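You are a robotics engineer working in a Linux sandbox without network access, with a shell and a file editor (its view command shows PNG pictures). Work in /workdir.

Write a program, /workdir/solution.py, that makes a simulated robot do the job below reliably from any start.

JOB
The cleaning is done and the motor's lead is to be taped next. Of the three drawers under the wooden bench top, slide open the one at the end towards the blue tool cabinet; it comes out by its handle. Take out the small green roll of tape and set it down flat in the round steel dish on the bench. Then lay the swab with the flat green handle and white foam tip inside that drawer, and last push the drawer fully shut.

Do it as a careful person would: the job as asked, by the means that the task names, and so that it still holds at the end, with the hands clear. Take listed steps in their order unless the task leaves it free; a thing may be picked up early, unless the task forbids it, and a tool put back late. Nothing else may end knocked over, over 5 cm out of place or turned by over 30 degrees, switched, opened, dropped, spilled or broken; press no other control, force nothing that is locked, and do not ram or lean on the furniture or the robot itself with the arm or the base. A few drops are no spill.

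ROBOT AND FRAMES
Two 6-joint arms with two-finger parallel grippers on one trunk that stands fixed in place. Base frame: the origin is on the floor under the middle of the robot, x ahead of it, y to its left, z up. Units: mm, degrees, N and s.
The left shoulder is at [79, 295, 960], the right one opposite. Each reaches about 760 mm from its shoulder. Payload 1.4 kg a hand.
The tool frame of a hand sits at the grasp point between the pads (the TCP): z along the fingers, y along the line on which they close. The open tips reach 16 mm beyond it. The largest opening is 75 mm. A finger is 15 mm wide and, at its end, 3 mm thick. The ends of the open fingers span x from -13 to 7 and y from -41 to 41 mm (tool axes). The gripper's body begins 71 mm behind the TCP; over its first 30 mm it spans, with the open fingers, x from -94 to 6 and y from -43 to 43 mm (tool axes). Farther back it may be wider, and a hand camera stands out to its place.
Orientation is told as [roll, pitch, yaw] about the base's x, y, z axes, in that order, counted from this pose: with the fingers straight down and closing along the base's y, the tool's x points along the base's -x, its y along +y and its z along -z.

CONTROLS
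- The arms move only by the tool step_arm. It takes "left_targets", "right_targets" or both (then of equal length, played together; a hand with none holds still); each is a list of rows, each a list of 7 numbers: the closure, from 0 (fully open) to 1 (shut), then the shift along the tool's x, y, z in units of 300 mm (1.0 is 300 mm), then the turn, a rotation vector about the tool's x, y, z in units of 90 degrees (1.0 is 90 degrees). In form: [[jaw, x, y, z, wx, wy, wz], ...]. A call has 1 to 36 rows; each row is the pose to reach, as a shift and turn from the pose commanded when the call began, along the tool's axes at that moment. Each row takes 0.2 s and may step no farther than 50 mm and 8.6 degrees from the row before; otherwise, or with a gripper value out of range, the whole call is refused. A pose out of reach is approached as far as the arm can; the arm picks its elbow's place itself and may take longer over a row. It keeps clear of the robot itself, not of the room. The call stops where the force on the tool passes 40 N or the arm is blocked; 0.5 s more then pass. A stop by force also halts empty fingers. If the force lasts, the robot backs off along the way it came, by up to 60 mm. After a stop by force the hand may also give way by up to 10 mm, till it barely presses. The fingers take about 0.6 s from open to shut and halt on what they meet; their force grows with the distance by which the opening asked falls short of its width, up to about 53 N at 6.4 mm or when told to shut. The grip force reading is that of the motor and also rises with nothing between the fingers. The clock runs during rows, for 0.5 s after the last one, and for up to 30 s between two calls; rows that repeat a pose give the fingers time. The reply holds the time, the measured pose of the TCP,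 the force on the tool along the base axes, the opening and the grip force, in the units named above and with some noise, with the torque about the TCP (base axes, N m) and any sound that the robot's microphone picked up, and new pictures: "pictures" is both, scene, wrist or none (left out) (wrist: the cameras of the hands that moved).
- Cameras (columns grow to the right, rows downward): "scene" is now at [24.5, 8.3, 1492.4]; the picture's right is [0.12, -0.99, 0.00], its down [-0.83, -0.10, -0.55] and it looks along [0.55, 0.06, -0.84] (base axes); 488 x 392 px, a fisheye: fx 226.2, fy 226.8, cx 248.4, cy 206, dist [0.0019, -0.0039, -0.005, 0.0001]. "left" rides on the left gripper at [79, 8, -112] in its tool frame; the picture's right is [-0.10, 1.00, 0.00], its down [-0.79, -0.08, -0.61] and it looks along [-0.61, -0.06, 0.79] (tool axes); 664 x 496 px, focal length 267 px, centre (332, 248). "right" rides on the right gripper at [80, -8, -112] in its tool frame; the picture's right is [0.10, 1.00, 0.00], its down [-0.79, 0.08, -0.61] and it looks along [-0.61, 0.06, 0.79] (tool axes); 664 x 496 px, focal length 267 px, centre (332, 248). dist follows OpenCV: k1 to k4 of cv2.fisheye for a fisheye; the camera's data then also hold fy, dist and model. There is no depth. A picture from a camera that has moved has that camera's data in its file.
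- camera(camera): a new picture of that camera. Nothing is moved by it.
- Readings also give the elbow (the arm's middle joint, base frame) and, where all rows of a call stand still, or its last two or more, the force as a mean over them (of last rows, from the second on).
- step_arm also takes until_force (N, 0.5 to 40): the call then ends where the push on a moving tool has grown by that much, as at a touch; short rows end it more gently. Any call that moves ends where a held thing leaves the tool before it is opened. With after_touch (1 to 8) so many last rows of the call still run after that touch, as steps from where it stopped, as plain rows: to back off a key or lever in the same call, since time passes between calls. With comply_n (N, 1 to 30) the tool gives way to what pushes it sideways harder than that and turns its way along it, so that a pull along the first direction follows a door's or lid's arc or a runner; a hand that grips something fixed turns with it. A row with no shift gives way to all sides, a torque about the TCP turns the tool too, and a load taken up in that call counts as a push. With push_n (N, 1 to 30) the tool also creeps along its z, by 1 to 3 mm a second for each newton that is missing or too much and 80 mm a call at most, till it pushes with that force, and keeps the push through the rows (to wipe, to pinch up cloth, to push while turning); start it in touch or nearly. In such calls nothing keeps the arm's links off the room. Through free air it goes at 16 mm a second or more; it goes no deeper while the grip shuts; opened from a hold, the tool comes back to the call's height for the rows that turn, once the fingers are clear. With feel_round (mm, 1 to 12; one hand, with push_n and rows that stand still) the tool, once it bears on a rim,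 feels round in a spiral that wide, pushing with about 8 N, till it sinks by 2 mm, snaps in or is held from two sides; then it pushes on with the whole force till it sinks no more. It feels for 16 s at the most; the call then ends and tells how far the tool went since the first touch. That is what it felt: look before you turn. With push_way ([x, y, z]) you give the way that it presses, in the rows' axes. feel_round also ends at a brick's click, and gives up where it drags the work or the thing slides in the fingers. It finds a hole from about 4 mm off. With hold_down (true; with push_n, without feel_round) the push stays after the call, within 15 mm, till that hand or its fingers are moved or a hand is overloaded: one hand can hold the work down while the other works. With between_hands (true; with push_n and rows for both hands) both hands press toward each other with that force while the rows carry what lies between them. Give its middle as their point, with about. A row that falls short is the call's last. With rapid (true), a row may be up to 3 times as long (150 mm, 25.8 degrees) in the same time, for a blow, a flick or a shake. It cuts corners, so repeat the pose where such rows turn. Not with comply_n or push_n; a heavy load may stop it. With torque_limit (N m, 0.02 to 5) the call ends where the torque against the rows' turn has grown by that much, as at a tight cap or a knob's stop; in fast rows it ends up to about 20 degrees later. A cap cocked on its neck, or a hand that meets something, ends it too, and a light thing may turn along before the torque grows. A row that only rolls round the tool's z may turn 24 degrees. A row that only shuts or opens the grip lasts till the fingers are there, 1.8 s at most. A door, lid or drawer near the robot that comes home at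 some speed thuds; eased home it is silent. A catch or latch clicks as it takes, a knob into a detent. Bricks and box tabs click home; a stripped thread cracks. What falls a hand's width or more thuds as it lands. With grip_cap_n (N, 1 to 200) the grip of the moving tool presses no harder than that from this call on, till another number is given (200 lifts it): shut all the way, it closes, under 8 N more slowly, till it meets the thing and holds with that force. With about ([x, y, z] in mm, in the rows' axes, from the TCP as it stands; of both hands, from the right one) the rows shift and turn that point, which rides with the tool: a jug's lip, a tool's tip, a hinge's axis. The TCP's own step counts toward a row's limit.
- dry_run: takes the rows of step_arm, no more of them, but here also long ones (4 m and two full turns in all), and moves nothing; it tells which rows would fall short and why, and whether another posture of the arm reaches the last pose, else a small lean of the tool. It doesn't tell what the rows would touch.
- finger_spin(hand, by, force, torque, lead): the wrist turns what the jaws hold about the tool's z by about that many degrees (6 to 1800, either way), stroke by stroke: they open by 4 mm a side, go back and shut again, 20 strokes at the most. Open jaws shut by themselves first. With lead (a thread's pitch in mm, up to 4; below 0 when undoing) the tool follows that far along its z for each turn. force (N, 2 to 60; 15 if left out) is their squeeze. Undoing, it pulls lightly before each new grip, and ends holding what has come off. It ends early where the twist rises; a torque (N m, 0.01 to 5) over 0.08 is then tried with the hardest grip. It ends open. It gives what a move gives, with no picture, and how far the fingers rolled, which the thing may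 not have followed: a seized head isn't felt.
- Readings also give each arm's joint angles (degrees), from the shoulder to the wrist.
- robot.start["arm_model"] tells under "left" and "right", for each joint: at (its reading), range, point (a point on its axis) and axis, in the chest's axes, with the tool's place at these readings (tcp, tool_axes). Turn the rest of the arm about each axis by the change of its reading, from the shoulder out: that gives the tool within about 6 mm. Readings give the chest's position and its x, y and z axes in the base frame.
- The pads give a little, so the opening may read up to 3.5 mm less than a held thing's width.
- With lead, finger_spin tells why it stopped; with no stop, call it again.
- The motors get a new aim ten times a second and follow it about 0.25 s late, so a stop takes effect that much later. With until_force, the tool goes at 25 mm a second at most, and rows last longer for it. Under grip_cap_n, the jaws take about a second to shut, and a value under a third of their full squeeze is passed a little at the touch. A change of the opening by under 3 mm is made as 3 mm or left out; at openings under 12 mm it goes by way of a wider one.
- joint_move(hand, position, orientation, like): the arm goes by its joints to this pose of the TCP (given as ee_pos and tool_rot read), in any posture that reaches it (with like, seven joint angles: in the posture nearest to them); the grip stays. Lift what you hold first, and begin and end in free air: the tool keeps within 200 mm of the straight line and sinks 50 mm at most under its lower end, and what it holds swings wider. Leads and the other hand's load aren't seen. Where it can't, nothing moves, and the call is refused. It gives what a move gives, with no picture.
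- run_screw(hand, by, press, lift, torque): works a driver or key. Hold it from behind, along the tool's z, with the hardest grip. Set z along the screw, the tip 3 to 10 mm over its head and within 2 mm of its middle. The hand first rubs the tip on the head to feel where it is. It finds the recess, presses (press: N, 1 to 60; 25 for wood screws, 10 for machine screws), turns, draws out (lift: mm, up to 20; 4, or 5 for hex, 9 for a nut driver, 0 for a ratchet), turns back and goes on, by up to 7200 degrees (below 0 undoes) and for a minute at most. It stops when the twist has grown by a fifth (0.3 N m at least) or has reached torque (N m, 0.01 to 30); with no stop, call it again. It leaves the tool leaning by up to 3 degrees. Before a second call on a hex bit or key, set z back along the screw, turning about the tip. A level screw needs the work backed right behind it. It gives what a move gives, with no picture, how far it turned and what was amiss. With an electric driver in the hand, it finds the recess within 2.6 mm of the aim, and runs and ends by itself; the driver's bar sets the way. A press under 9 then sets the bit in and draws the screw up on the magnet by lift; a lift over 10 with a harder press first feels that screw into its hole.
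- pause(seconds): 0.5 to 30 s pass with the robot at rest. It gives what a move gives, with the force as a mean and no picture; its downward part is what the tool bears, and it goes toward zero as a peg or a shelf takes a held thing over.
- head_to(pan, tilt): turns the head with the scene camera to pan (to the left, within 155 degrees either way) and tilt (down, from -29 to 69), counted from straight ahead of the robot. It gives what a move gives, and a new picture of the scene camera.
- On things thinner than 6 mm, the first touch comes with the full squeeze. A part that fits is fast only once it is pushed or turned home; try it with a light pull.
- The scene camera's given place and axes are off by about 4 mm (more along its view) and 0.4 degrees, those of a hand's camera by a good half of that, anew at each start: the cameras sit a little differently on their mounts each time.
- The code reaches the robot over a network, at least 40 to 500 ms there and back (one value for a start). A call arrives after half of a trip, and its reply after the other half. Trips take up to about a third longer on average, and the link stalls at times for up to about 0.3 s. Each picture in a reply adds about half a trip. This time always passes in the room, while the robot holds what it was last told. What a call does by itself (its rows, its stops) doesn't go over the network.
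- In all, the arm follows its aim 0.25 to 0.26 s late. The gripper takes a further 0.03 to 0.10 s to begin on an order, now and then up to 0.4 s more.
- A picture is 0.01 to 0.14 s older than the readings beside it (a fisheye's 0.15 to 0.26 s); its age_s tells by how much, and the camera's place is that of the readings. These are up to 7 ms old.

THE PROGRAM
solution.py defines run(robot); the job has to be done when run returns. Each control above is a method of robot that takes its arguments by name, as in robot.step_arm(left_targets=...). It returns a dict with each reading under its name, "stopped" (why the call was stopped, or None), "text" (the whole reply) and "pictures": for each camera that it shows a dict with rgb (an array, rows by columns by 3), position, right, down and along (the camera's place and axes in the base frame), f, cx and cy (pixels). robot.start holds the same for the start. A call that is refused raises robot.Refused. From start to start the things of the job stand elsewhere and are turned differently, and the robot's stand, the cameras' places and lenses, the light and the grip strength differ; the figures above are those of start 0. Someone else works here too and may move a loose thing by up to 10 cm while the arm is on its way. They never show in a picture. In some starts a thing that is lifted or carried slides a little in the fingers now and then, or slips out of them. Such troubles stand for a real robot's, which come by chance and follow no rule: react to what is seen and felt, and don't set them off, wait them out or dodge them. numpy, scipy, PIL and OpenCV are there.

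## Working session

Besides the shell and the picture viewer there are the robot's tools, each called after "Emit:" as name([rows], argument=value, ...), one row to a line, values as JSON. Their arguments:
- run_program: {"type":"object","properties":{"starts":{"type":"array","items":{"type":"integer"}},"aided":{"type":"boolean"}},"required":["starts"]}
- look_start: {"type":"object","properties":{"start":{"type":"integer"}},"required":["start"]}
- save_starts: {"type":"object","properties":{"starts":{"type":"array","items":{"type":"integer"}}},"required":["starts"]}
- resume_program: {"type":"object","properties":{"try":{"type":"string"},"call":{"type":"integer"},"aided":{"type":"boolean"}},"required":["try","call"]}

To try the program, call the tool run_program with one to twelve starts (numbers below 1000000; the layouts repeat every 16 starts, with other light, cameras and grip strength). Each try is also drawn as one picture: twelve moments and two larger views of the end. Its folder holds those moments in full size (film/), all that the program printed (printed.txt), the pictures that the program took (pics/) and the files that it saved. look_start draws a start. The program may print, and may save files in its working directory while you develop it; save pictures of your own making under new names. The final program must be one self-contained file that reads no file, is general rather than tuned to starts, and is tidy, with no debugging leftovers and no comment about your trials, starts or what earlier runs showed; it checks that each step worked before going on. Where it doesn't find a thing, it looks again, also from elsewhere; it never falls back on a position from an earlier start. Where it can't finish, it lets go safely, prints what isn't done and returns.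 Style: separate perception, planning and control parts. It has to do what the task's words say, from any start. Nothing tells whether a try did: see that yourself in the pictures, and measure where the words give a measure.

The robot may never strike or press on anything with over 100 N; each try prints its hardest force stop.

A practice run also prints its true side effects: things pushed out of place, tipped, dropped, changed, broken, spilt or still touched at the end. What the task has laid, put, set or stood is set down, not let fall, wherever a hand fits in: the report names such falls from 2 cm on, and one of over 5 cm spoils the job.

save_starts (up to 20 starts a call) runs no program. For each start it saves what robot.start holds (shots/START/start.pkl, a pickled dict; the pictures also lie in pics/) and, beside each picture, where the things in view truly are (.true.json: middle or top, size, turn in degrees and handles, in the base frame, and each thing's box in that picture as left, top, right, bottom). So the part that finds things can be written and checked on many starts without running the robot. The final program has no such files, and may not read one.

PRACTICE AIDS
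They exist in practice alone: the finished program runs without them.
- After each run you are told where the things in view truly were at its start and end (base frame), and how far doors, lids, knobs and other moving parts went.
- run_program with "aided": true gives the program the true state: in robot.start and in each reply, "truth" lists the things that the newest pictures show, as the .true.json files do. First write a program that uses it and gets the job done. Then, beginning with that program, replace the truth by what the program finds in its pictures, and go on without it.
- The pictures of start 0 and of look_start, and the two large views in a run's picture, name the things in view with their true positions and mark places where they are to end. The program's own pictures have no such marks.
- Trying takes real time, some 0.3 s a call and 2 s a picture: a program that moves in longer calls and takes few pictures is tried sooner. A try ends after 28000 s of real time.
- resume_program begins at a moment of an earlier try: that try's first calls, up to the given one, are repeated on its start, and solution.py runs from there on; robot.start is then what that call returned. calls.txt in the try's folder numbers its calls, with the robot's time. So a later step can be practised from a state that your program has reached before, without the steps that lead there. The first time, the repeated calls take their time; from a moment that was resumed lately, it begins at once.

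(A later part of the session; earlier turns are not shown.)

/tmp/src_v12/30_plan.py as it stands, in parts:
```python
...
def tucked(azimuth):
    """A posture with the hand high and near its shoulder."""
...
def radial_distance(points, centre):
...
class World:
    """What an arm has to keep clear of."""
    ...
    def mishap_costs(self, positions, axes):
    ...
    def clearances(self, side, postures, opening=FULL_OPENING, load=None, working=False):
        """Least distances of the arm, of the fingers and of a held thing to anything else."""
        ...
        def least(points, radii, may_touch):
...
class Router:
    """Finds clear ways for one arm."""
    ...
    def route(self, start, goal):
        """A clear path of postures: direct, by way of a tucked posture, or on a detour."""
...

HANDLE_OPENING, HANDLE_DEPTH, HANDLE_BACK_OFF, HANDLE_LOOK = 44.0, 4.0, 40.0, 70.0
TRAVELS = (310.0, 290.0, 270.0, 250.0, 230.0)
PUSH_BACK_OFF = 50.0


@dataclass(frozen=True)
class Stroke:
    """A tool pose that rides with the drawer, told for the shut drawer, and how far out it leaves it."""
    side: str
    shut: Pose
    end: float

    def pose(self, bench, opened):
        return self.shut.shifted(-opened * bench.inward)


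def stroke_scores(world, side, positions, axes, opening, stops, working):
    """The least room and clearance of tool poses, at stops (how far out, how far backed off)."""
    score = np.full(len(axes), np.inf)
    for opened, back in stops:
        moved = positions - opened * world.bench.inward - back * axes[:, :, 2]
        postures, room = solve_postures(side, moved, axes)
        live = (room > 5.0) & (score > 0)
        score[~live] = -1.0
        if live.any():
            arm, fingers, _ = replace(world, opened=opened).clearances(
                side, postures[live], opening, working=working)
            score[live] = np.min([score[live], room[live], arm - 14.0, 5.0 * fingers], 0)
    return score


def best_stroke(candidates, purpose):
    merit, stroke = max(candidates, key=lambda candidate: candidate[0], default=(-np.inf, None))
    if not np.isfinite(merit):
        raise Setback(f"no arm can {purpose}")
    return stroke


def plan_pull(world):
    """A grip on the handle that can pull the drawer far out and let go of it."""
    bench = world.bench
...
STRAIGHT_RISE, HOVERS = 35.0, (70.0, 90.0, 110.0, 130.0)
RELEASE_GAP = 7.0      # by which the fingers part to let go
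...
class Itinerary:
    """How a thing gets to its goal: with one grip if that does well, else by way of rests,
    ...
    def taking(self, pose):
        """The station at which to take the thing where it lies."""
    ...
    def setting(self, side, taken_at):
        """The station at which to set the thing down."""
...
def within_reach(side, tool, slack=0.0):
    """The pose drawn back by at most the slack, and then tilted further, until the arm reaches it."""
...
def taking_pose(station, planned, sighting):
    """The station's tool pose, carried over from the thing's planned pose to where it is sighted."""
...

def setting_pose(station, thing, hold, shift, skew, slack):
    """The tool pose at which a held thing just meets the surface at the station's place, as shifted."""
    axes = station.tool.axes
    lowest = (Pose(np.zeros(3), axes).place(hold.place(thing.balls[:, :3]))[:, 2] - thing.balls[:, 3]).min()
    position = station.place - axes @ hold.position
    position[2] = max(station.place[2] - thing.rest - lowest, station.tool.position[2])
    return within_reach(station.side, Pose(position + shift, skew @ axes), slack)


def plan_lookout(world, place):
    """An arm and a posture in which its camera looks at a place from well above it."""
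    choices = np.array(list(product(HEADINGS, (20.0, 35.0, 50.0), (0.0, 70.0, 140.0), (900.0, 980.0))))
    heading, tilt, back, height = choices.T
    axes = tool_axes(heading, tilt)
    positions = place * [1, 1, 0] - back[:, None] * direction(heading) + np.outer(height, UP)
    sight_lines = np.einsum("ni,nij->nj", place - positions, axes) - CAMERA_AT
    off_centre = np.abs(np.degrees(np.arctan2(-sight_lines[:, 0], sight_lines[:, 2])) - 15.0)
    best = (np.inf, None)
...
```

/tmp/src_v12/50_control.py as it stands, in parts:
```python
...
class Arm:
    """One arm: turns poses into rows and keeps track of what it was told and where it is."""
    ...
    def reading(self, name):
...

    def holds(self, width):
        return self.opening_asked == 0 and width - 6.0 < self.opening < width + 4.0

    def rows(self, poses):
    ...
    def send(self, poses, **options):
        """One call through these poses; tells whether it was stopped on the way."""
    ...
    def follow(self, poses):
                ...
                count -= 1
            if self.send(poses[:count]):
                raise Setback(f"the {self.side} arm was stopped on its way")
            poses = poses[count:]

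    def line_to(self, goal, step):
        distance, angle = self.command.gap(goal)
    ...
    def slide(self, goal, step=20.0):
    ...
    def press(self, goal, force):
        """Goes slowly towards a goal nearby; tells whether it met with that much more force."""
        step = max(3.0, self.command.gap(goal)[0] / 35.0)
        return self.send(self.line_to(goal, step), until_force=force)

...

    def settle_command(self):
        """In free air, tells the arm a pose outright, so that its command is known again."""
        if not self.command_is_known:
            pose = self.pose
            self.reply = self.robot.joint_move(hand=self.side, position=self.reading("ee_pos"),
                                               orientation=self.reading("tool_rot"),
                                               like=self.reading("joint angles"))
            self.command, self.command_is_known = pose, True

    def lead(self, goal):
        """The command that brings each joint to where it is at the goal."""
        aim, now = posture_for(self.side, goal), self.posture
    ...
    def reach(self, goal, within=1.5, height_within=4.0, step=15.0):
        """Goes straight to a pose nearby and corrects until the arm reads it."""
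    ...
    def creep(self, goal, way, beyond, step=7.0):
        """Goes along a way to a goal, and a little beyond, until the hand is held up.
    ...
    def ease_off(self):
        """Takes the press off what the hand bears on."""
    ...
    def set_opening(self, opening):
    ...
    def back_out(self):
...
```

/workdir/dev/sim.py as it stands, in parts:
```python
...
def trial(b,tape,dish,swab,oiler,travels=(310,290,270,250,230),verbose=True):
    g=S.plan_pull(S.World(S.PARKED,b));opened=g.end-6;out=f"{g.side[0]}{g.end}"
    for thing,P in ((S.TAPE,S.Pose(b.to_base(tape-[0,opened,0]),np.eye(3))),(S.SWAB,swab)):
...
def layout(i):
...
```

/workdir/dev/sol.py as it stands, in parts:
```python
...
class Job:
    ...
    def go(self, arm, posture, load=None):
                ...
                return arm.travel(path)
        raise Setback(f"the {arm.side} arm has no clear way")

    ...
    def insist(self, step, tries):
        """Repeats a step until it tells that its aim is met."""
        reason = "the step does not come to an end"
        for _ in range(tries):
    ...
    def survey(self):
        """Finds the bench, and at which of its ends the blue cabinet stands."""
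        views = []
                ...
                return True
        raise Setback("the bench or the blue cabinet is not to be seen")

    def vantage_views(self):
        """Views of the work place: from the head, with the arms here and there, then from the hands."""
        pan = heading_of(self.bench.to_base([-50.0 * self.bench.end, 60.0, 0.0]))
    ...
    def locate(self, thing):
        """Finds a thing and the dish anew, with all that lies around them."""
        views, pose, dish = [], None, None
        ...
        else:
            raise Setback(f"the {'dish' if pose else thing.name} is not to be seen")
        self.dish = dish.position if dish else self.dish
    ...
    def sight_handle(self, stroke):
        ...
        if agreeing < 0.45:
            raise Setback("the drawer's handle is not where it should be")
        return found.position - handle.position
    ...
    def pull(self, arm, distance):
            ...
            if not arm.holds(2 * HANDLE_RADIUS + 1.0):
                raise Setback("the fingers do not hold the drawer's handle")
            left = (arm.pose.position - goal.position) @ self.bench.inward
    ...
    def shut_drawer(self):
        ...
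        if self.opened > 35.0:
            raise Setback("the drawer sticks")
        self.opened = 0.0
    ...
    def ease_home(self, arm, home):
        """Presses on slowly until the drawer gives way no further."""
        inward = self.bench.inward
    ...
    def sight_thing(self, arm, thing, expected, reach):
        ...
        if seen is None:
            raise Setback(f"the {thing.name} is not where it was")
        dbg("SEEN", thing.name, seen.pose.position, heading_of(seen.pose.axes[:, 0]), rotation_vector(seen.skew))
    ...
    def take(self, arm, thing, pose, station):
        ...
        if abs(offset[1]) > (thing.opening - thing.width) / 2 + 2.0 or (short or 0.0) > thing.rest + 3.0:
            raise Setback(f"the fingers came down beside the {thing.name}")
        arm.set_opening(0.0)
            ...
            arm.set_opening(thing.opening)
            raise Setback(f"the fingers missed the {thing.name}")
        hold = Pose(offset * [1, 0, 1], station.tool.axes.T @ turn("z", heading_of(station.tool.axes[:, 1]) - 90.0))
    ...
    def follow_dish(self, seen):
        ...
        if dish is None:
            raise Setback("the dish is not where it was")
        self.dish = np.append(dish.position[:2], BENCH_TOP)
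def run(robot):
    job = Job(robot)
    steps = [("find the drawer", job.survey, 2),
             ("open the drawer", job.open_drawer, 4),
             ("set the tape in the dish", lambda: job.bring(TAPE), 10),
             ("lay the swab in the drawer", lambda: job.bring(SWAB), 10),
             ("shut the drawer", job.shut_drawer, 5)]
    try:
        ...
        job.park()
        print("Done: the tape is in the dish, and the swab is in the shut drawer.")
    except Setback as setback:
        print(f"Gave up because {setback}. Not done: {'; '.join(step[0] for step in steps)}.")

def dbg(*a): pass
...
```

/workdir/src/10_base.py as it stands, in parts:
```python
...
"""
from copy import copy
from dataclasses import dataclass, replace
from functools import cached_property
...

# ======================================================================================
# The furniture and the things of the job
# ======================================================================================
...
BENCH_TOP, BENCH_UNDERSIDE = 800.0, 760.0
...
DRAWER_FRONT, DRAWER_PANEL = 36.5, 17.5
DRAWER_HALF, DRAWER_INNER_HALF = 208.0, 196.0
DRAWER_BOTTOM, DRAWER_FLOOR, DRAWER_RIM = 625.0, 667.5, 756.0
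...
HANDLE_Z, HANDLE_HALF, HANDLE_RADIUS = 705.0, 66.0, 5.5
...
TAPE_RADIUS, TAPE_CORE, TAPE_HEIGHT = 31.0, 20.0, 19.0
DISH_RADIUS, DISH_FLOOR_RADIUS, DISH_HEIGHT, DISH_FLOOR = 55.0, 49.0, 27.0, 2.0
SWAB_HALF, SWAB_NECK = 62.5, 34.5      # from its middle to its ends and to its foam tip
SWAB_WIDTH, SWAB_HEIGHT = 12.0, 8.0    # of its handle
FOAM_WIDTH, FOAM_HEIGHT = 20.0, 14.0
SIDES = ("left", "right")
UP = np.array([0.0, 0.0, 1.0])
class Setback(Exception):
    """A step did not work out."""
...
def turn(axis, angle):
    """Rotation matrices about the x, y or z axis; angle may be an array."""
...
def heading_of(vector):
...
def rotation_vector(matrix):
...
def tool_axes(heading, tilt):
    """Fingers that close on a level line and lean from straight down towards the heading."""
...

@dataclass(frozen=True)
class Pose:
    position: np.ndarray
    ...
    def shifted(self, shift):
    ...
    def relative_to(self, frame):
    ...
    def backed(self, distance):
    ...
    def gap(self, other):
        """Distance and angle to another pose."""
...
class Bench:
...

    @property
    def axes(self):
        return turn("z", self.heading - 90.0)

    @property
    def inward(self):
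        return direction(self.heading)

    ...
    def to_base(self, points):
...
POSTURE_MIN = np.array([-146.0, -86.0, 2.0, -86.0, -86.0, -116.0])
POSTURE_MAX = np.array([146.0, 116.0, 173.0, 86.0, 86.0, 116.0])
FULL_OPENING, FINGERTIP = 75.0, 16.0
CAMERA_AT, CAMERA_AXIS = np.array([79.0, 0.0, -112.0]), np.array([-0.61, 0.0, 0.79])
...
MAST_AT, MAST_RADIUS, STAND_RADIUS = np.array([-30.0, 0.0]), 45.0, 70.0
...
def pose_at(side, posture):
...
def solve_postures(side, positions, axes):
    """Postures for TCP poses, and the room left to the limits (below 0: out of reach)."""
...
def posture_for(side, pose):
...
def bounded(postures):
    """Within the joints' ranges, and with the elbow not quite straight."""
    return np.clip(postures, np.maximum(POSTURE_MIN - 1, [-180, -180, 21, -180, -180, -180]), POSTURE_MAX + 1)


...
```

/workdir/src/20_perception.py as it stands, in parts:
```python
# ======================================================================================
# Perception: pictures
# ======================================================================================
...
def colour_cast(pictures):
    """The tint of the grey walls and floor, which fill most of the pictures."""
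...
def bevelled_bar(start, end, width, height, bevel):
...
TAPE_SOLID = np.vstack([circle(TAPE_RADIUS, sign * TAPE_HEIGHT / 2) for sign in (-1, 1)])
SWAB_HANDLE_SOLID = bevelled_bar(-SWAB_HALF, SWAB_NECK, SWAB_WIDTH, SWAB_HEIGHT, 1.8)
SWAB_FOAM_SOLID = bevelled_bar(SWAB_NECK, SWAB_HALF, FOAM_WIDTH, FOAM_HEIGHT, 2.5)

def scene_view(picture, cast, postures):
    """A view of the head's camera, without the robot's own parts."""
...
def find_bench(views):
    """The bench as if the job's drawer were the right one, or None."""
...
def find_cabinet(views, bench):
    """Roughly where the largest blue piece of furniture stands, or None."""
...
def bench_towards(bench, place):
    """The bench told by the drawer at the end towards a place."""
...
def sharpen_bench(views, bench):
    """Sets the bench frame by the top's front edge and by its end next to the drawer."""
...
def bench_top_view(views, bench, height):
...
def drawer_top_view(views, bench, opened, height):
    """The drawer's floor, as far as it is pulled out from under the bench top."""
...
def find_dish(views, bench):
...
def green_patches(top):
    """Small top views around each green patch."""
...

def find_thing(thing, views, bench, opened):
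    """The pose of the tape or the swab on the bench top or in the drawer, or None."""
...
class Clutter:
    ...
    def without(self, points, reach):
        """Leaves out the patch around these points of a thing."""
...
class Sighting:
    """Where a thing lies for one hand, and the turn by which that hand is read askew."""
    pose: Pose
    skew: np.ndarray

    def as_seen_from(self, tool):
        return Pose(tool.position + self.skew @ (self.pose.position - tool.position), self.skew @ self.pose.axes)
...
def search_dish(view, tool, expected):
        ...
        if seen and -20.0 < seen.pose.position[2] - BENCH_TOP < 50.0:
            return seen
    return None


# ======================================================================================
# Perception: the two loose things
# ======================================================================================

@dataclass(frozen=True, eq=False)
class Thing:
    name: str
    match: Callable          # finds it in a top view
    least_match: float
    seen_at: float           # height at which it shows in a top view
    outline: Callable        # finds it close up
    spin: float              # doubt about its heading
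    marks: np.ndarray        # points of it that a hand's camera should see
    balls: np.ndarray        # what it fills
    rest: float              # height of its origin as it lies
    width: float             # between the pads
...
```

```bash
cd /workdir && cp -r src /tmp/src_v13pre && python3 - <<'EOF'
p='src/10_base.py';s=open(p).read()
s=s.replace("SWAB_HALF, SWAB_NECK = 62.5, 34.5 ","SWAB_HALF, SWAB_NECK = 61.5, 31.5 ")
s=s.replace("SWAB_WIDTH, SWAB_HEIGHT = 12.0, 8.0    #","SWAB_WIDTH, SWAB_HEIGHT = 12.0, 10.0   #")
s=s.replace("from dataclasses import dataclass, replace","from dataclasses import dataclass, field, replace")
s=s.replace('''    return np.clip(postures, np.maximum(POSTURE_MIN - 1, [-180, -180, 21, -180, -180, -180]), POSTURE_MAX + 1)
''','''    least = POSTURE_MIN - 1
    least[2] = 21.0
    return np.clip(postures, least, POSTURE_MAX + 1)
''')
open(p,'w').write(s)

p='src/20_perception.py';s=open(p).read()
s=s.replace("SWAB_FOAM_SOLID = bevelled_bar(SWAB_NECK, SWAB_HALF, FOAM_WIDTH, FOAM_HEIGHT, 2.5)","SWAB_FOAM_SOLID = bevelled_bar(SWAB_NECK, SWAB_HALF, FOAM_WIDTH, FOAM_HEIGHT, 2.5) + UP")
a=s.index("def find_thing");b=s.index("@dataclass(frozen=True)\nclass Clutter")
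s=s[:a]+'''def find_likenesses(thing, views, bench, opened=0.0, strictness=1.0):
    """Poses of all that looks like a thing, on the bench top or in the drawer; the best comes first."""
    tops = [bench_top_view(views, bench, thing.seen_at)]
    tops += [drawer_top_view(views, bench, opened, thing.seen_at)] if opened else []
    matches = [thing.match(patch) for top in tops for patch in green_patches(top)]
    return [pose.shifted((thing.rest - thing.seen_at) * UP)
            for merit, pose in sorted(matches, key=lambda match: -match[0])
            if merit > strictness * thing.least_match]


def find_thing(thing, view, bench, opened, decoys):
    """The pose of the tape or the swab, or None; decoys are places of what only looks like it."""
    return next((pose for pose in find_likenesses(thing, [view], bench, opened)
                 if all(np.linalg.norm(pose.position - decoy) > 45.0 for decoy in decoys)), None)


'''+s[b:]
s=s.replace('''    pose: Pose
    skew: np.ndarray

    def as_seen_from''','''    pose: Pose
    skew: np.ndarray = field(default_factory=lambda: np.eye(3))

    def as_seen_from''')
s=s.replace('''            return seen
    return None

''','''            return seen
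    return None


def tape_in_dish(view, tool, expected):
    """Whether the tape lies flat on the floor of the dish; None if the picture does not tell."""
    dish = sight(view, tool, dish_outline, expected, doubt=0.5)
    if dish is None:
        return None
    middle = replace(dish, pose=dish.pose.shifted((DISH_FLOOR + TAPE_HEIGHT / 2) * UP))
    tape = sight(view, tool, tape_outline, middle, doubt=0.8, lean=8.0)
    if tape is None:
        return None
    lying = tape.as_seen_from(tool).relative_to(dish.as_seen_from(tool))
    dbg("   LYING", lying.position, np.degrees(np.arccos(lying.axes[2, 2])))
    return bool(np.hypot(*lying.position[:2]) < DISH_RADIUS - TAPE_RADIUS
                and lying.axes[2, 2] > np.cos(np.radians(12.0)))

''')
open(p,'w').write(s)

p='src/30_plan.py';s=open(p).read()
a=s.index("HANDLE_OPENING, HANDLE_DEPTH");b=s.index("# ======================================================================================\n# Planning: taking things")
s=s[:a]+'''HANDLE_OPENING, HANDLE_DEPTH, HANDLE_BACK_OFF, HANDLE_LOOK = 44.0, 4.0, 40.0, 70.0
TRAVELS = (310.0, 290.0, 270.0, 250.0, 230.0)


def look_distance(opened):
    """How far from the handle a hand looks at it; an open drawer leaves less room."""
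    return np.interp(opened, (0.0, 200.0), (HANDLE_LOOK, HANDLE_BACK_OFF))


@dataclass(frozen=True)
class Stroke:
    """A grip on the handle, told for the shut drawer, and how far out it can go with it."""
    side: str
    shut: Pose
    travel: float

    def pose(self, bench, opened):
        return self.shut.shifted(-opened * bench.inward)


def stroke_scores(world, side, positions, axes, travel):
    """The least room and clearance of grips on the handle, as they come, slide and leave."""
    stops = [(opened, 0.0) for opened in np.linspace(0, travel, 5)]
    stops += [(opened, look_distance(opened)) for opened in (0.0, world.opened, travel)]
    score = np.full(len(axes), np.inf)
    for opened, back in stops:
        moved = positions - opened * world.bench.inward - back * axes[:, :, 2]
        postures, room = solve_postures(side, moved, axes)
        live = (room > 5.0) & (score > 0)
        score[~live] = -1.0
        if live.any():
            arm, fingers, _ = replace(world, opened=opened).clearances(
                side, postures[live], HANDLE_OPENING, working=True)
            score[live] = np.min([score[live], room[live], arm - 14.0, 5.0 * fingers], 0)
    return score


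def plan_stroke(world, travels):
    """A grip on the handle that can go with the drawer from shut to as far out as may be."""
    bench = world.bench
    tilt, roll, swing = np.array(list(product(range(35, 80, 5), (-90, 90), range(-50, 51, 10))), float).T
    axes = tool_axes(bench.heading, tilt) @ turn("z", roll) @ turn("y", swing)
    positions = bench.handle(0.0) + HANDLE_DEPTH * axes[:, :, 2]
    along_bar = axes @ CAMERA_AXIS @ bench.axes[:, 0]
    flaws = (0.1 * np.abs(swing) + 0.3 * np.abs(tilt - 60) + 20.0 * along_bar**2
             + world.mishap_costs(positions, axes))
    best = (-np.inf, None)
    for side, travel in product(SIDES, travels):
        score = stroke_scores(world, side, positions, axes, travel)
        merit = np.where(score > 0, np.minimum(score, 20.0) + 0.25 * travel - flaws, -np.inf)
        index = merit.argmax()
        if merit[index] > best[0]:
            best = merit[index], Stroke(side, Pose(positions[index], axes[index]), travel)
    if best[1] is None:
        raise Setback("no arm can slide the drawer")
    return best[1]


def plan_opening(world):
    """The stroke that pulls the drawer out, short of the robot's own stand."""
    def clears_stand(travel):
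        front = np.linspace([-DRAWER_HALF, DRAWER_FRONT - travel, 0], [DRAWER_HALF, DRAWER_FRONT - travel, 0], 9)
        return radial_distance(world.bench.to_base(front), (0, 0)).min() > STAND_RADIUS + 40

    return plan_stroke(world, list(filter(clears_stand, TRAVELS)))


'''+s[b:]
a=s.index("def setting_pose");b=s.index("def plan_lookout")
s=s[:a]+'''def setting_pose(station, thing, hold, shift, skew, slack):
    """The tool pose at which a held thing just meets the surface at the station's place, as shifted."""
    axes = station.tool.axes
    lowest = (Pose(np.zeros(3), axes).place(hold.place(thing.balls[:, :3]))[:, 2] - thing.balls[:, 3]).min()
    position = station.place - axes @ hold.position
    position[2] = max(station.place[2] - thing.rest - lowest, station.tool.position[2])
    return within_reach(station.side, Pose(position + shift, skew @ axes), slack)


def above_dish(station, aim):
    """The pose over the aim in which the tape clears the rim and the camera still looks down on it."""
    camera = station.tool.place(CAMERA_AT)[2] - BENCH_TOP
    rise = max(DISH_HEIGHT + 12.0, DISH_HEIGHT + 30.0 - camera)
    return within_reach(station.side, aim.shifted(rise * UP), 6.0)


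'''+s[b:]
open(p,'w').write(s)

p='src/50_control.py';s=open(p).read()
s=s.replace('''    def holds(self, width):
        return self.opening_asked == 0 and width - 6.0 < self.opening < width + 4.0
''','''    @property
    def is_loaded(self):
        return self.opening_asked == 0 and self.opening > 4.0

    def grips(self, width):
        return self.is_loaded and width - 6.0 < self.opening < width + 4.0
''')
s=s.replace('''            if self.send(poses[:count]):
                raise Setback(f"the {self.side} arm was stopped on its way")
''','''            if self.send(poses[:count]):
                nearly_there = self.pose.gap(poses[count - 1])[0] < 20.0
                if not (nearly_there and "blocked" in self.reply["stopped"]):
                    raise Setback(f"the {self.side} arm was stopped on its way")
''')
s=s.replace('''        step = max(3.0, self.command.gap(goal)[0] / 35.0)
''','''        goal = pose_at(self.side, bounded(posture_for(self.side, goal)))
        step = max(3.0, self.command.gap(goal)[0] / 35.0)
''')
a=s.index("    def settle_command");b=s.index("    def lead(")
s=s[:a]+'''    def settle_command(self):
        """In free air, tells the arm a pose outright, so that its command is known again."""
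        if not self.command_is_known:
            pose, self.command_is_known = self.pose, True
            with suppress(self.robot.Refused):
                self.reply = self.robot.joint_move(
                    hand=self.side, position=self.reading("ee_pos"),
                    orientation=self.reading("tool_rot"), like=self.reading("joint angles"))
                self.command = pose

'''+s[b:]
open(p,'w').write(s)
p='src/10_base.py';s=open(p).read()
s=s.replace("from copy import copy\n","from contextlib import suppress\nfrom copy import copy\n")
open(p,'w').write(s)
EOF
cat > src/60_job.py <<'EOF'


# ======================================================================================
# The job
# ======================================================================================

SHUT_GAP = 2.5


def parked(side, azimuth=130.0):
    return tucked(azimuth if side == "left" else -azimuth)


@dataclass(frozen=True)
class Grip:
    """A thing in a hand: its pose in the tool frame, and where and how it was taken."""
    thing: Thing
    hold: Pose
    station: Station
    shift: np.ndarray
    skew: np.ndarray

    @property
    def balls(self):
        return np.c_[self.hold.place(self.thing.balls[:, :3]), self.thing.balls[:, 3]]


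class Job:
    def __init__(self, robot):
        self.robot = robot
        self.arms = {side: Arm(robot, side) for side in SIDES}
        self.cast = np.zeros(3)
        self.bench = None
        self.opened = 0.0
        self.clutter = ()
        self.decoys = []            # places of what looked like the tape while the drawer was shut
        self.dish = None
        self.mishaps = ()
        self.grip = None
        self.lies_badly = False     # a close look showed the tape in the dish, but not flat
        self.shut_sight = None      # the stroke of the hand that saw the drawer shut, and what it saw

    # ---------------------------------------------------------------- moving about

    @property
    def world(self):
        return World({side: arm.posture for side, arm in self.arms.items()}, self.bench, self.opened,
                     self.clutter, self.dish, self.mishaps)

    def go(self, arm, posture):
        load = self.grip.balls if self.grip and arm.is_loaded else None
        opening = max(arm.opening, arm.opening_asked)
        for margin in (32.0, 16.0):
            path = Router(self.world, arm.side, opening, load, margin).route(arm.posture, posture)
            if path is not None:
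                return arm.travel(path)
        raise Setback(f"the {arm.side} arm has no clear way")

    def park(self, azimuth=130.0):
        for arm in self.arms.values():
            arm.back_out()
        for side, arm in self.arms.items():
            if np.abs(arm.posture - parked(side, azimuth)).max() > 6.0:
                self.go(arm, parked(side, azimuth))
            arm.settle_command()

    def insist(self, step, tries):
        """Repeats a step until it tells that its aim is met."""
        reason = "the step does not come to an end"
        for _ in range(tries):
            try:
                if step():
                    return
            except (Setback, self.robot.Refused) as setback:
                reason = str(setback)
        raise Setback(reason)

    def withdraw(self):
        """Sets down what a hand still holds and draws the arms in, as far as that can be done."""
        with suppress(Setback, self.robot.Refused):
            if self.holder():
                self.put_back(self.holder())
        with suppress(Setback, self.robot.Refused):
            if self.holder():
                self.lower_and_release(self.holder(), self.holder().pose.shifted(-150.0 * UP), 150.0)
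        with suppress(Setback, self.robot.Refused):
            self.park()

    # ---------------------------------------------------------------- looking

    def head_picture(self, pan, tilt):
        return self.robot.head_to(pan=float(pan), tilt=float(tilt))["pictures"]["scene"]

    def head_view(self, picture):
        return scene_view(picture, self.cast, self.world.postures)

    def hand_picture(self, arm):
        return self.robot.camera(camera=arm.side)["pictures"][arm.side]

    def hand_view(self, arm):
        return hand_view(self.hand_picture(arm), arm.pose, arm.opening)

    def survey(self):
        """Finds the bench, and at which of its ends the blue cabinet stands."""
        views = []
        for azimuth, pans in ((130.0, (0, 75, -75)), (60.0, (150, -150)), (95.0, (-40, 40, 115, -115))):
            self.park(azimuth)
            pictures = [self.head_picture(pan, 45) for pan in pans]
            self.cast = self.cast if views else colour_cast(pictures)
            views += [self.head_view(picture) for picture in pictures]
            bench = find_bench(views)
            cabinet = bench and find_cabinet(views, bench)
            if cabinet is not None:
                self.bench = sharpen_bench(views, bench_towards(bench, cabinet))
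                self.clutter = (bench_clutter(views, self.bench),)
                self.decoys = [pose.position for pose in find_likenesses(TAPE, views, self.bench, strictness=0.6)]
                dbg("DECOYS", self.decoys)
                return True
        raise Setback("the bench or the blue cabinet is not to be seen")

    def vantage_views(self):
        """Views of the work place: from the head, with the arms here and there, then from the hands."""
        pan = heading_of(self.bench.to_base([-50.0 * self.bench.end, 60.0, 0.0]))
        for azimuth, aside in ((130.0, 0.0), (130.0, 35.0), (130.0, -35.0), (90.0, 0.0)):
            self.park(azimuth)
            yield self.head_view(self.head_picture(pan + aside, 55))
        for place in ([0.0, 130.0 - self.opened, DRAWER_FLOOR], [0.0, 200.0, BENCH_TOP],
                      [-250.0 * self.bench.end, 200.0, BENCH_TOP]):
            self.park()
            lookout = plan_lookout(self.world, self.bench.to_base(place))
            if lookout:
                arm = self.arms[lookout[0]]
                self.go(arm, lookout[1])
                yield self.hand_view(arm)

    def locate(self, thing):
        """Finds a thing and the dish anew, with all that lies around them."""
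        views, pose, dish = [], None, None
        decoys = self.decoys if thing is TAPE else []
        for view in self.vantage_views():
            views.append(view)
            pose = pose or find_thing(thing, view, self.bench, self.opened, decoys)
            dish = dish or find_dish([view], self.bench)
            if pose and (dish or thing is not TAPE):
                break
        else:
            raise Setback(f"the {'dish' if pose else thing.name} is not to be seen")
        self.dish = dish.position if dish else self.dish
        patches = (bench_clutter(views, self.bench).without([self.dish], DISH_RADIUS + 36.0),
                   *drawer_clutter(views, self.bench, self.opened))
        self.clutter = tuple(patch.without(pose.place(thing.balls[:, :3]), 26.0) for patch in patches)
        return pose

    def is_in_place(self, thing, pose):
        if thing is TAPE:
            return radial_distance(pose.position, self.dish) < TAPE_RADIUS and not self.lies_badly
        return pose.position[2] < DRAWER_RIM

    # ---------------------------------------------------------------- the drawer

    def sight_handle(self, stroke):
        """Brings a hand before the handle; tells by how much that lies off for this hand."""
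        arm = self.arms[stroke.side]
        look = stroke.pose(self.bench, self.opened).backed(look_distance(self.opened))
        self.park()
        arm.opening_asked = FULL_OPENING
        self.go(arm, posture_for(arm.side, look))
        arm.reach(look, within=4.0, height_within=8.0)
        handle = Pose(self.bench.handle(self.opened), self.bench.axes)
        seen = sight(self.hand_view(arm), arm.pose, front_outline, Sighting(handle), spin=1.0)
        if seen is None:
            raise Setback("the drawer's handle is not where it should be")
        dbg("HANDLE", (seen.pose.position - handle.position) @ self.bench.axes, rotation_vector(seen.skew))
        return seen.pose.position - handle.position

    def grip_handle(self, stroke):
        arm, shift = self.arms[stroke.side], self.sight_handle(stroke)
        if not self.opened:
            self.shut_sight = stroke, shift
        aim = stroke.pose(self.bench, self.opened).shifted(shift)
        arm.opening_asked = HANDLE_OPENING
        arm.reach(aim.backed(HANDLE_BACK_OFF), within=2.5)
        arm.way_out = [aim.backed(HANDLE_BACK_OFF)]
        arm.reach(aim.backed(20.0), within=4.0)
        for force in (16.0, 20.0, 24.0):
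            if (aim.position - arm.pose.position) @ aim.axes[:, 2] > 1.0:
                arm.press(arm.lead(aim.backed(-3.0)), force)
        arm.set_opening(0.0)
        return arm

    def slide_drawer(self, stroke, goal):
        """Takes the drawer by its handle to so far out, or home, and lets go of it."""
        self.mishaps += (stroke.shut,)
        arm, inward = self.grip_handle(stroke), self.bench.inward
        home = arm.pose.shifted(self.opened * inward)
        try:
            self.drag(arm, home.shifted(-(goal or min(self.opened, 55.0)) * inward))
            if not goal:
                self.ease_home(arm)
        finally:
            self.opened = max((home.position - arm.pose.position) @ inward, 0.0)
            if goal:
                arm.ease_off()
            arm.set_opening(HANDLE_OPENING)
            arm.way_out = [arm.pose.backed(HANDLE_BACK_OFF).shifted(4.0 * UP)]

    def drag(self, arm, goal):
        for _ in range(5):
            if not arm.grips(2 * HANDLE_RADIUS):
                raise Setback("the fingers do not hold the drawer's handle")
            left = (goal.position - arm.pose.position) @ self.bench.inward
            if abs(left) < 12.0:
                return
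            arm.slide(arm.lead(goal.shifted((np.clip(left, -110, 110) - left) * self.bench.inward)), 15.0)
        if abs(left) > 50.0:
            raise Setback("the drawer sticks")

    def ease_home(self, arm):
        """Presses on slowly until the drawer gives way no further."""
        inward = self.bench.inward
        for force, way in ((14.0, 95.0), (18.0, 40.0), (22.0, 40.0), (22.0, 40.0)):
            before = arm.pose
            arm.press(arm.command.shifted(way * inward), force)
            if force > 14.0 and (arm.pose.position - before.position) @ inward < 2.0:
                return

    def open_drawer(self):
        stroke = plan_opening(self.world)
        self.slide_drawer(stroke, stroke.travel)
        self.mishaps = self.mishaps[:-1]
        return True

    def shut_drawer(self):
        """Pushes the drawer in; tells whether it is shut, as seen from where it was first seen shut."""
        self.park()
        self.slide_drawer(plan_stroke(self.world, [self.opened]), 0.0)
        if self.opened > 45.0:
            raise Setback("the drawer sticks")
        self.opened = 0.0
        stroke, shift = self.shut_sight
        self.opened = max((shift - self.sight_handle(stroke)) @ self.bench.inward, 0.0)
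        dbg("SHUT", self.opened)
        return self.opened < SHUT_GAP

    # ---------------------------------------------------------------- the loose things

    def holder(self):
        """The arm that holds a thing, or None."""
        arm = self.grip and self.arms[self.grip.station.side]
        return arm if arm and arm.is_loaded else None

    def check_hold(self):
        if not self.holder():
            raise Setback(f"the {self.grip.thing.name} slipped out of the fingers")

    def bring(self, thing):
        """Moves a thing one leg towards its place; tells whether it is seen to lie there."""
        if not self.holder():
            self.grip = None
            pose = self.locate(thing)
            dbg("LOCATED", thing.name, pose.position, heading_of(pose.axes[:, 0]), self.dish)
            if self.is_in_place(thing, pose):
                return True
            self.park()
            self.take(thing, pose, Itinerary(self.world, thing).taking(pose))
        arm = self.holder()
        arm.back_out()
        try:
            station = Itinerary(self.world, thing).setting(arm.side, self.grip.station.tilt)
        except Setback:
            self.mishaps += (self.grip.station.tool,)
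            self.put_back(arm)
            raise
        dbg("PUT", station)
        if station.is_goal and thing is TAPE:
            return self.set_in_dish(arm, station)
        self.set_down(arm, station)
        return False

    def sight_thing(self, arm, thing, expected, doubt):
        view = self.hand_view(arm)
        for lean in (0.0, 14.0):
            seen = sight(view, arm.pose, thing.outline, expected, doubt, thing.spin, lean)
            if seen:
                dbg("SEEN", thing.name, seen.pose.position, heading_of(seen.pose.axes[:, 0]), rotation_vector(seen.skew))
                return seen
        raise Setback(f"the {thing.name} is not where it was")

    def take(self, thing, pose, station):
        """Sights a thing from above, comes down on it and grips it."""
        dbg("TAKE", station)
        arm = self.arms[station.side]
        arm.opening_asked = thing.opening
        self.go(arm, posture_for(arm.side, station.tool.shifted(station.hover)))
        self.mishaps += (station.tool,)
        seen = self.sight_thing(arm, thing, Sighting(pose), 1.0)
        aim = taking_pose(station, pose, seen)
        if radial_distance(aim.position, station.tool.position) > 10.0:
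            arm.reach(aim.shifted(station.hover), within=6.0, height_within=15.0)
        arm.way_out = [aim.shifted(station.hover)]
        above = (2 * thing.rest + 15.0) * UP
        for _ in range(4):
            arm.reach(aim.shifted(above), within=2.0, height_within=6.0)
            seen = self.sight_thing(arm, thing, seen, 0.6)
            aim = taking_pose(station, pose, seen)
            if radial_distance(aim.position, arm.pose.position) < 5.0:
                break
        arm.way_out = [aim.shifted(station.hover), aim.shifted(above)]
        short = arm.creep(aim, -UP, beyond=10.0)
        offset = seen.as_seen_from(arm.pose).relative_to(arm.pose).position
        dbg("OFFSET", short, offset)
        if abs(offset[1]) > (thing.opening - thing.width) / 2 + 3.0 or (short or 0.0) > thing.rest + 3.0:
            raise Setback(f"the fingers came down beside the {thing.name}")
        arm.set_opening(0.0)
        if not arm.grips(thing.width):
            arm.set_opening(thing.opening)
            raise Setback(f"the fingers missed the {thing.name}")
        lying = turn("z", heading_of(station.tool.axes[:, 1]) - 90.0)
        hold = Pose(offset * [1, 0, 1], station.tool.axes.T @ lying)
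        self.grip = Grip(thing, hold, station, seen.pose.position - pose.position, seen.skew)
        self.mishaps, self.lies_badly = self.mishaps[:-1], False

    def carry(self, arm, pose):
        self.check_hold()
        self.go(arm, posture_for(arm.side, within_reach(arm.side, pose, 25.0)))
        self.check_hold()
        arm.way_out = [arm.pose]

    def put_back(self, arm):
        arm.back_out()
        self.set_down(arm, self.grip.station)

    def set_down(self, arm, station):
        """Sets the held thing down; near where it was taken, the hand is read as much amiss as there."""
        grip = self.grip
        near = np.linalg.norm(station.place - grip.station.place) < 200.0
        shift, skew = (grip.shift, grip.skew) if near else (np.zeros(3), np.eye(3))
        aim = setting_pose(station, grip.thing, grip.hold, shift, skew, 15.0)
        self.carry(arm, aim.shifted(station.hover))
        self.mishaps += (station.tool,)
        arm.reach(within_reach(arm.side, aim.shifted(STRAIGHT_RISE * UP), 10.0), within=4.0, height_within=8.0)
        arm.way_out.append(arm.pose)
        self.lower_and_release(arm, aim, 30.0)
        self.mishaps = self.mishaps[:-1]

    def lower_and_release(self, arm, aim, doubt):
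        """Lowers the held thing until it is borne, which has to be about at the aim, and lets go."""
        self.check_hold()
        short = arm.creep(aim, -UP, beyond=doubt + 10.0)
        dbg("LOWERED", short)
        if short is None or short > doubt:
            raise Setback(f"the {self.grip.thing.name} did not come to rest at its place")
        arm.ease_off()
        arm.set_opening(self.grip.thing.width + RELEASE_GAP + 4.0)
        self.grip = None
        arm.back_out()

    def sight_dish(self, arm, expected):
        """The dish, or None; the same picture tells how the tape now sits in the hand."""
        picture, tool = self.hand_picture(arm), arm.pose
        hold = sight_held(hand_view(picture, tool, arm.opening), tool, tape_outline, self.grip.hold)
        self.grip = replace(self.grip, hold=hold or self.grip.hold)
        load = self.grip.hold.place(TAPE_SOLID)
        seen = search_dish(hand_view(picture, tool, arm.opening, load), tool, expected)
        dbg("DISH", hold and (hold.position, rotation_vector(tool.axes @ hold.axes)), seen and (seen.pose.position, rotation_vector(seen.skew)))
        return seen

    def follow_dish(self, arm, seen):
        """Takes up where the dish has been moved to."""
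        dish = seen and seen.pose
        for parks in (False, True):
            if parks and not dish:
                self.park()
            dish = dish or find_dish([self.head_view(self.head_picture(heading_of(self.dish), 50))], self.bench)
        if dish is None:
            raise Setback("the dish is not where it was")
        self.dish = np.append(dish.position[:2], BENCH_TOP)

    def set_in_dish(self, arm, station):
        """Sets the tape down in the dish, unless that has moved; tells whether it is seen to lie there."""
        seen = Sighting(Pose(self.dish, np.eye(3)))
        slack = 12.0 - radial_distance(station.place, self.dish)

        def aim():
            return setting_pose(station, TAPE, self.grip.hold, seen.pose.position - self.dish, seen.skew, slack)

        self.carry(arm, aim().shifted(station.hover))
        self.mishaps += (station.tool,)
        for look in range(5):
            seen = self.sight_dish(arm, seen)
            if seen is None or radial_distance(seen.pose.position, self.dish) > 40.0:
                arm.back_out()
                self.follow_dish(arm, seen)
                return False
            above = above_dish(station, aim())
            if look and radial_distance(above.position, arm.pose.position) < 6.0:
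                break
            arm.reach(above, within=2.5, height_within=6.0)
        arm.way_out = [within_reach(arm.side, aim().shifted(station.hover), 25.0), arm.pose]
        self.lower_and_release(arm, aim(), 14.0)
        verdict = tape_in_dish(self.hand_view(arm), arm.pose, seen)
        self.lies_badly = verdict is False
        return bool(verdict)


def run(robot):
    job = Job(robot)
    steps = [("find the drawer", job.survey, 2),
             ("open the drawer", job.open_drawer, 4),
             ("set the tape in the dish", lambda: job.bring(TAPE), 12),
             ("lay the swab in the drawer", lambda: job.bring(SWAB), 12),
             ("shut the drawer", job.shut_drawer, 4)]
    try:
        while steps:
            job.insist(*steps[0][1:])
            steps.pop(0)
        outcome = "Done: the tape is in the dish, and the swab is in the shut drawer."
    except Setback as setback:
        outcome = f"Gave up because {setback}. Not done: {'; '.join(step[0] for step in steps)}."
    job.withdraw()
    print(outcome)
EOF
dev/build.sh; cd dev; cat > t7.py <<'EOF'
from sim import *
for i in range(16):
    b=layout(i)[0];W=S.World(S.PARKED,b);t0=time.time()
    g=S.plan_opening(W)
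    def d(g):
        P=g.shut;z=P.axes[:,2]@b.axes;qs=[S.solve_postures(g.side,g.pose(b,o).backed(k).position,P.axes) for o,k in((0,0),(g.travel,40))]
        cl=[np.round(np.ravel(replace(W,opened=o).clearances(g.side,q[0],44,working=True))[:2]) for o,q in zip((0,g.travel),qs)]
        return f"{g.side[0]} {g.travel:.0f} z{np.round(z*100)} room {qs[0][1][0]:.0f},{qs[1][1][0]:.0f} cl {cl[0]} {cl[1]} roll {qs[0][0][0,5]:.0f}"
    out=[]
    for ex in (5,20):
        try: out.append(d(S.plan_stroke(replace(W,opened=g.travel+ex),[g.travel+ex])))
        except S.Setback: out.append('FAIL')
    print(i,d(g),'|',out[0],'|',out[1][:12],f'{time.time()-t0:.1f}s')
EOF
sed -i 's/S.plan_pull(S.World(S.PARKED,b));opened=g.end-6;out=f"{g.side\[0\]}{g.end}"/S.plan_opening(S.World(S.PARKED,b));opened=g.travel-6;out=f"{g.side[0]}{g.travel}"/' sim.py; OMP_NUM_THREADS=1 python3 t7.py
```

```text
0 r 290 z[  0.  87. -50.] room 13,14 cl [49.  7.] [44. 42.] roll 83 | r 295 z[  0.  87. -50.] room 13,12 cl [49.  7.] [40. 42.] roll 83 | r 310 z[  0. 4.6s
1 l 310 z[  0.  97. -26.] room 18,20 cl [57. 11.] [53. 50.] roll -68 | l 315 z[  0.  97. -26.] room 18,18 cl [57. 11.] [55. 50.] roll -68 | l 330 z[  0. 1.8s
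2 l 290 z[ 34.  91. -24.] room 64,21 cl [34. 11.] [34. 47.] roll -78 | l 295 z[ 34.  91. -24.] room 64,21 cl [34. 11.] [32. 47.] roll -78 | l 310 z[ 34. 4.5s
3 r 310 z[-34.  85. -40.] room 45,39 cl [34.  8.] [44. 42.] roll 74 | r 315 z[-34.  85. -40.] room 45,39 cl [34.  8.] [41. 42.] roll 74 | r 330 z[-34. 3.3s
4 r 290 z[  0.  87. -50.] room 13,14 cl [49.  7.] [44. 42.] roll 83 | r 295 z[  0.  87. -50.] room 13,12 cl [49.  7.] [40. 42.] roll 83 | r 310 z[  0. 1.7s
5 l 310 z[ 50.  84. -22.] room 40,30 cl [24. 11.] [24. 45.] roll -66 | l 315 z[ 50.  84. -22.] room 40,29 cl [24. 11.] [24. 45.] roll -66 | l 330 z[ 50. 1.4s
6 l 310 z[ 64.  66. -38.] room 49,36 cl [38.  9.] [70. 35.] roll 47 | l 315 z[ 64.  66. -38.] room 49,31 cl [38.  9.] [70. 35.] roll 47 | l 330 z[ 64. 1.2s
7 r 310 z[  0.  87. -50.] room 9,11 cl [46.  7.] [38. 42.] roll -98 | r 315 z[  0.  87. -50.] room 9,10 cl [46.  7.] [35. 42.] roll -98 | r 330 z[  0. 1.7s
8 l 270 z[ 34.  85. -40.] room 66,49 cl [34.  8.] [36. 42.] roll -78 | l 275 z[ 34.  85. -40.] room 66,48 cl [34.  8.] [32. 42.] roll -78 | l 290 z[ 34. 5.0s
9 r 310 z[  0.  91. -42.] room 17,51 cl [56.  8.] [76. 45.] roll 72 | r 315 z[  0.  91. -42.] room 17,50 cl [56.  8.] [76. 45.] roll 72 | r 330 z[  0. 1.6s
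10 r 290 z[  0.  87. -50.] room 13,14 cl [49.  7.] [44. 42.] roll 83 | r 295 z[  0.  87. -50.] room 13,12 cl [49.  7.] [40. 42.] roll 83 | r 310 z[  0. 2.0s
11 l 290 z[ 34.  91. -24.] room 64,21 cl [34. 11.] [34. 47.] roll -78 | l 295 z[ 34.  91. -24.] room 64,21 cl [34. 11.] [32. 47.] roll -78 | l 310 z[ 34. 3.2s
12 l 290 z[ 34.  91. -24.] room 58,32 cl [34. 11.] [34. 47.] roll -73 | l 295 z[ 34.  91. -24.] room 58,34 cl [34. 11.] [32. 47.] roll -73 | l 310 z[ 34. 2.3s
13 l 310 z[ 50.  84. -22.] room 40,30 cl [24. 11.] [24. 45.] roll -66 | l 315 z[ 50.  84. -22.] room 40,29 cl [24. 11.] [24. 45.] roll -66 | l 330 z[ 50. 2.4s
14 l 290 z[ 34.  91. -24.] room 64,21 cl [34. 11.] [34. 47.] roll -78 | l 295 z[ 34.  91. -24.] room 64,21 cl [34. 11.] [32. 47.] roll -78 | l 310 z[ 34. 2.1s
15 l 310 z[ 50.  84. -22.] room 54,44 cl [24. 11.] [24. 45.] roll -76 | l 315 z[ 50.  84. -22.] room 54,46 cl [24. 11.] [24. 45.] roll -76 | l 330 z[ 50. 1.6s
```

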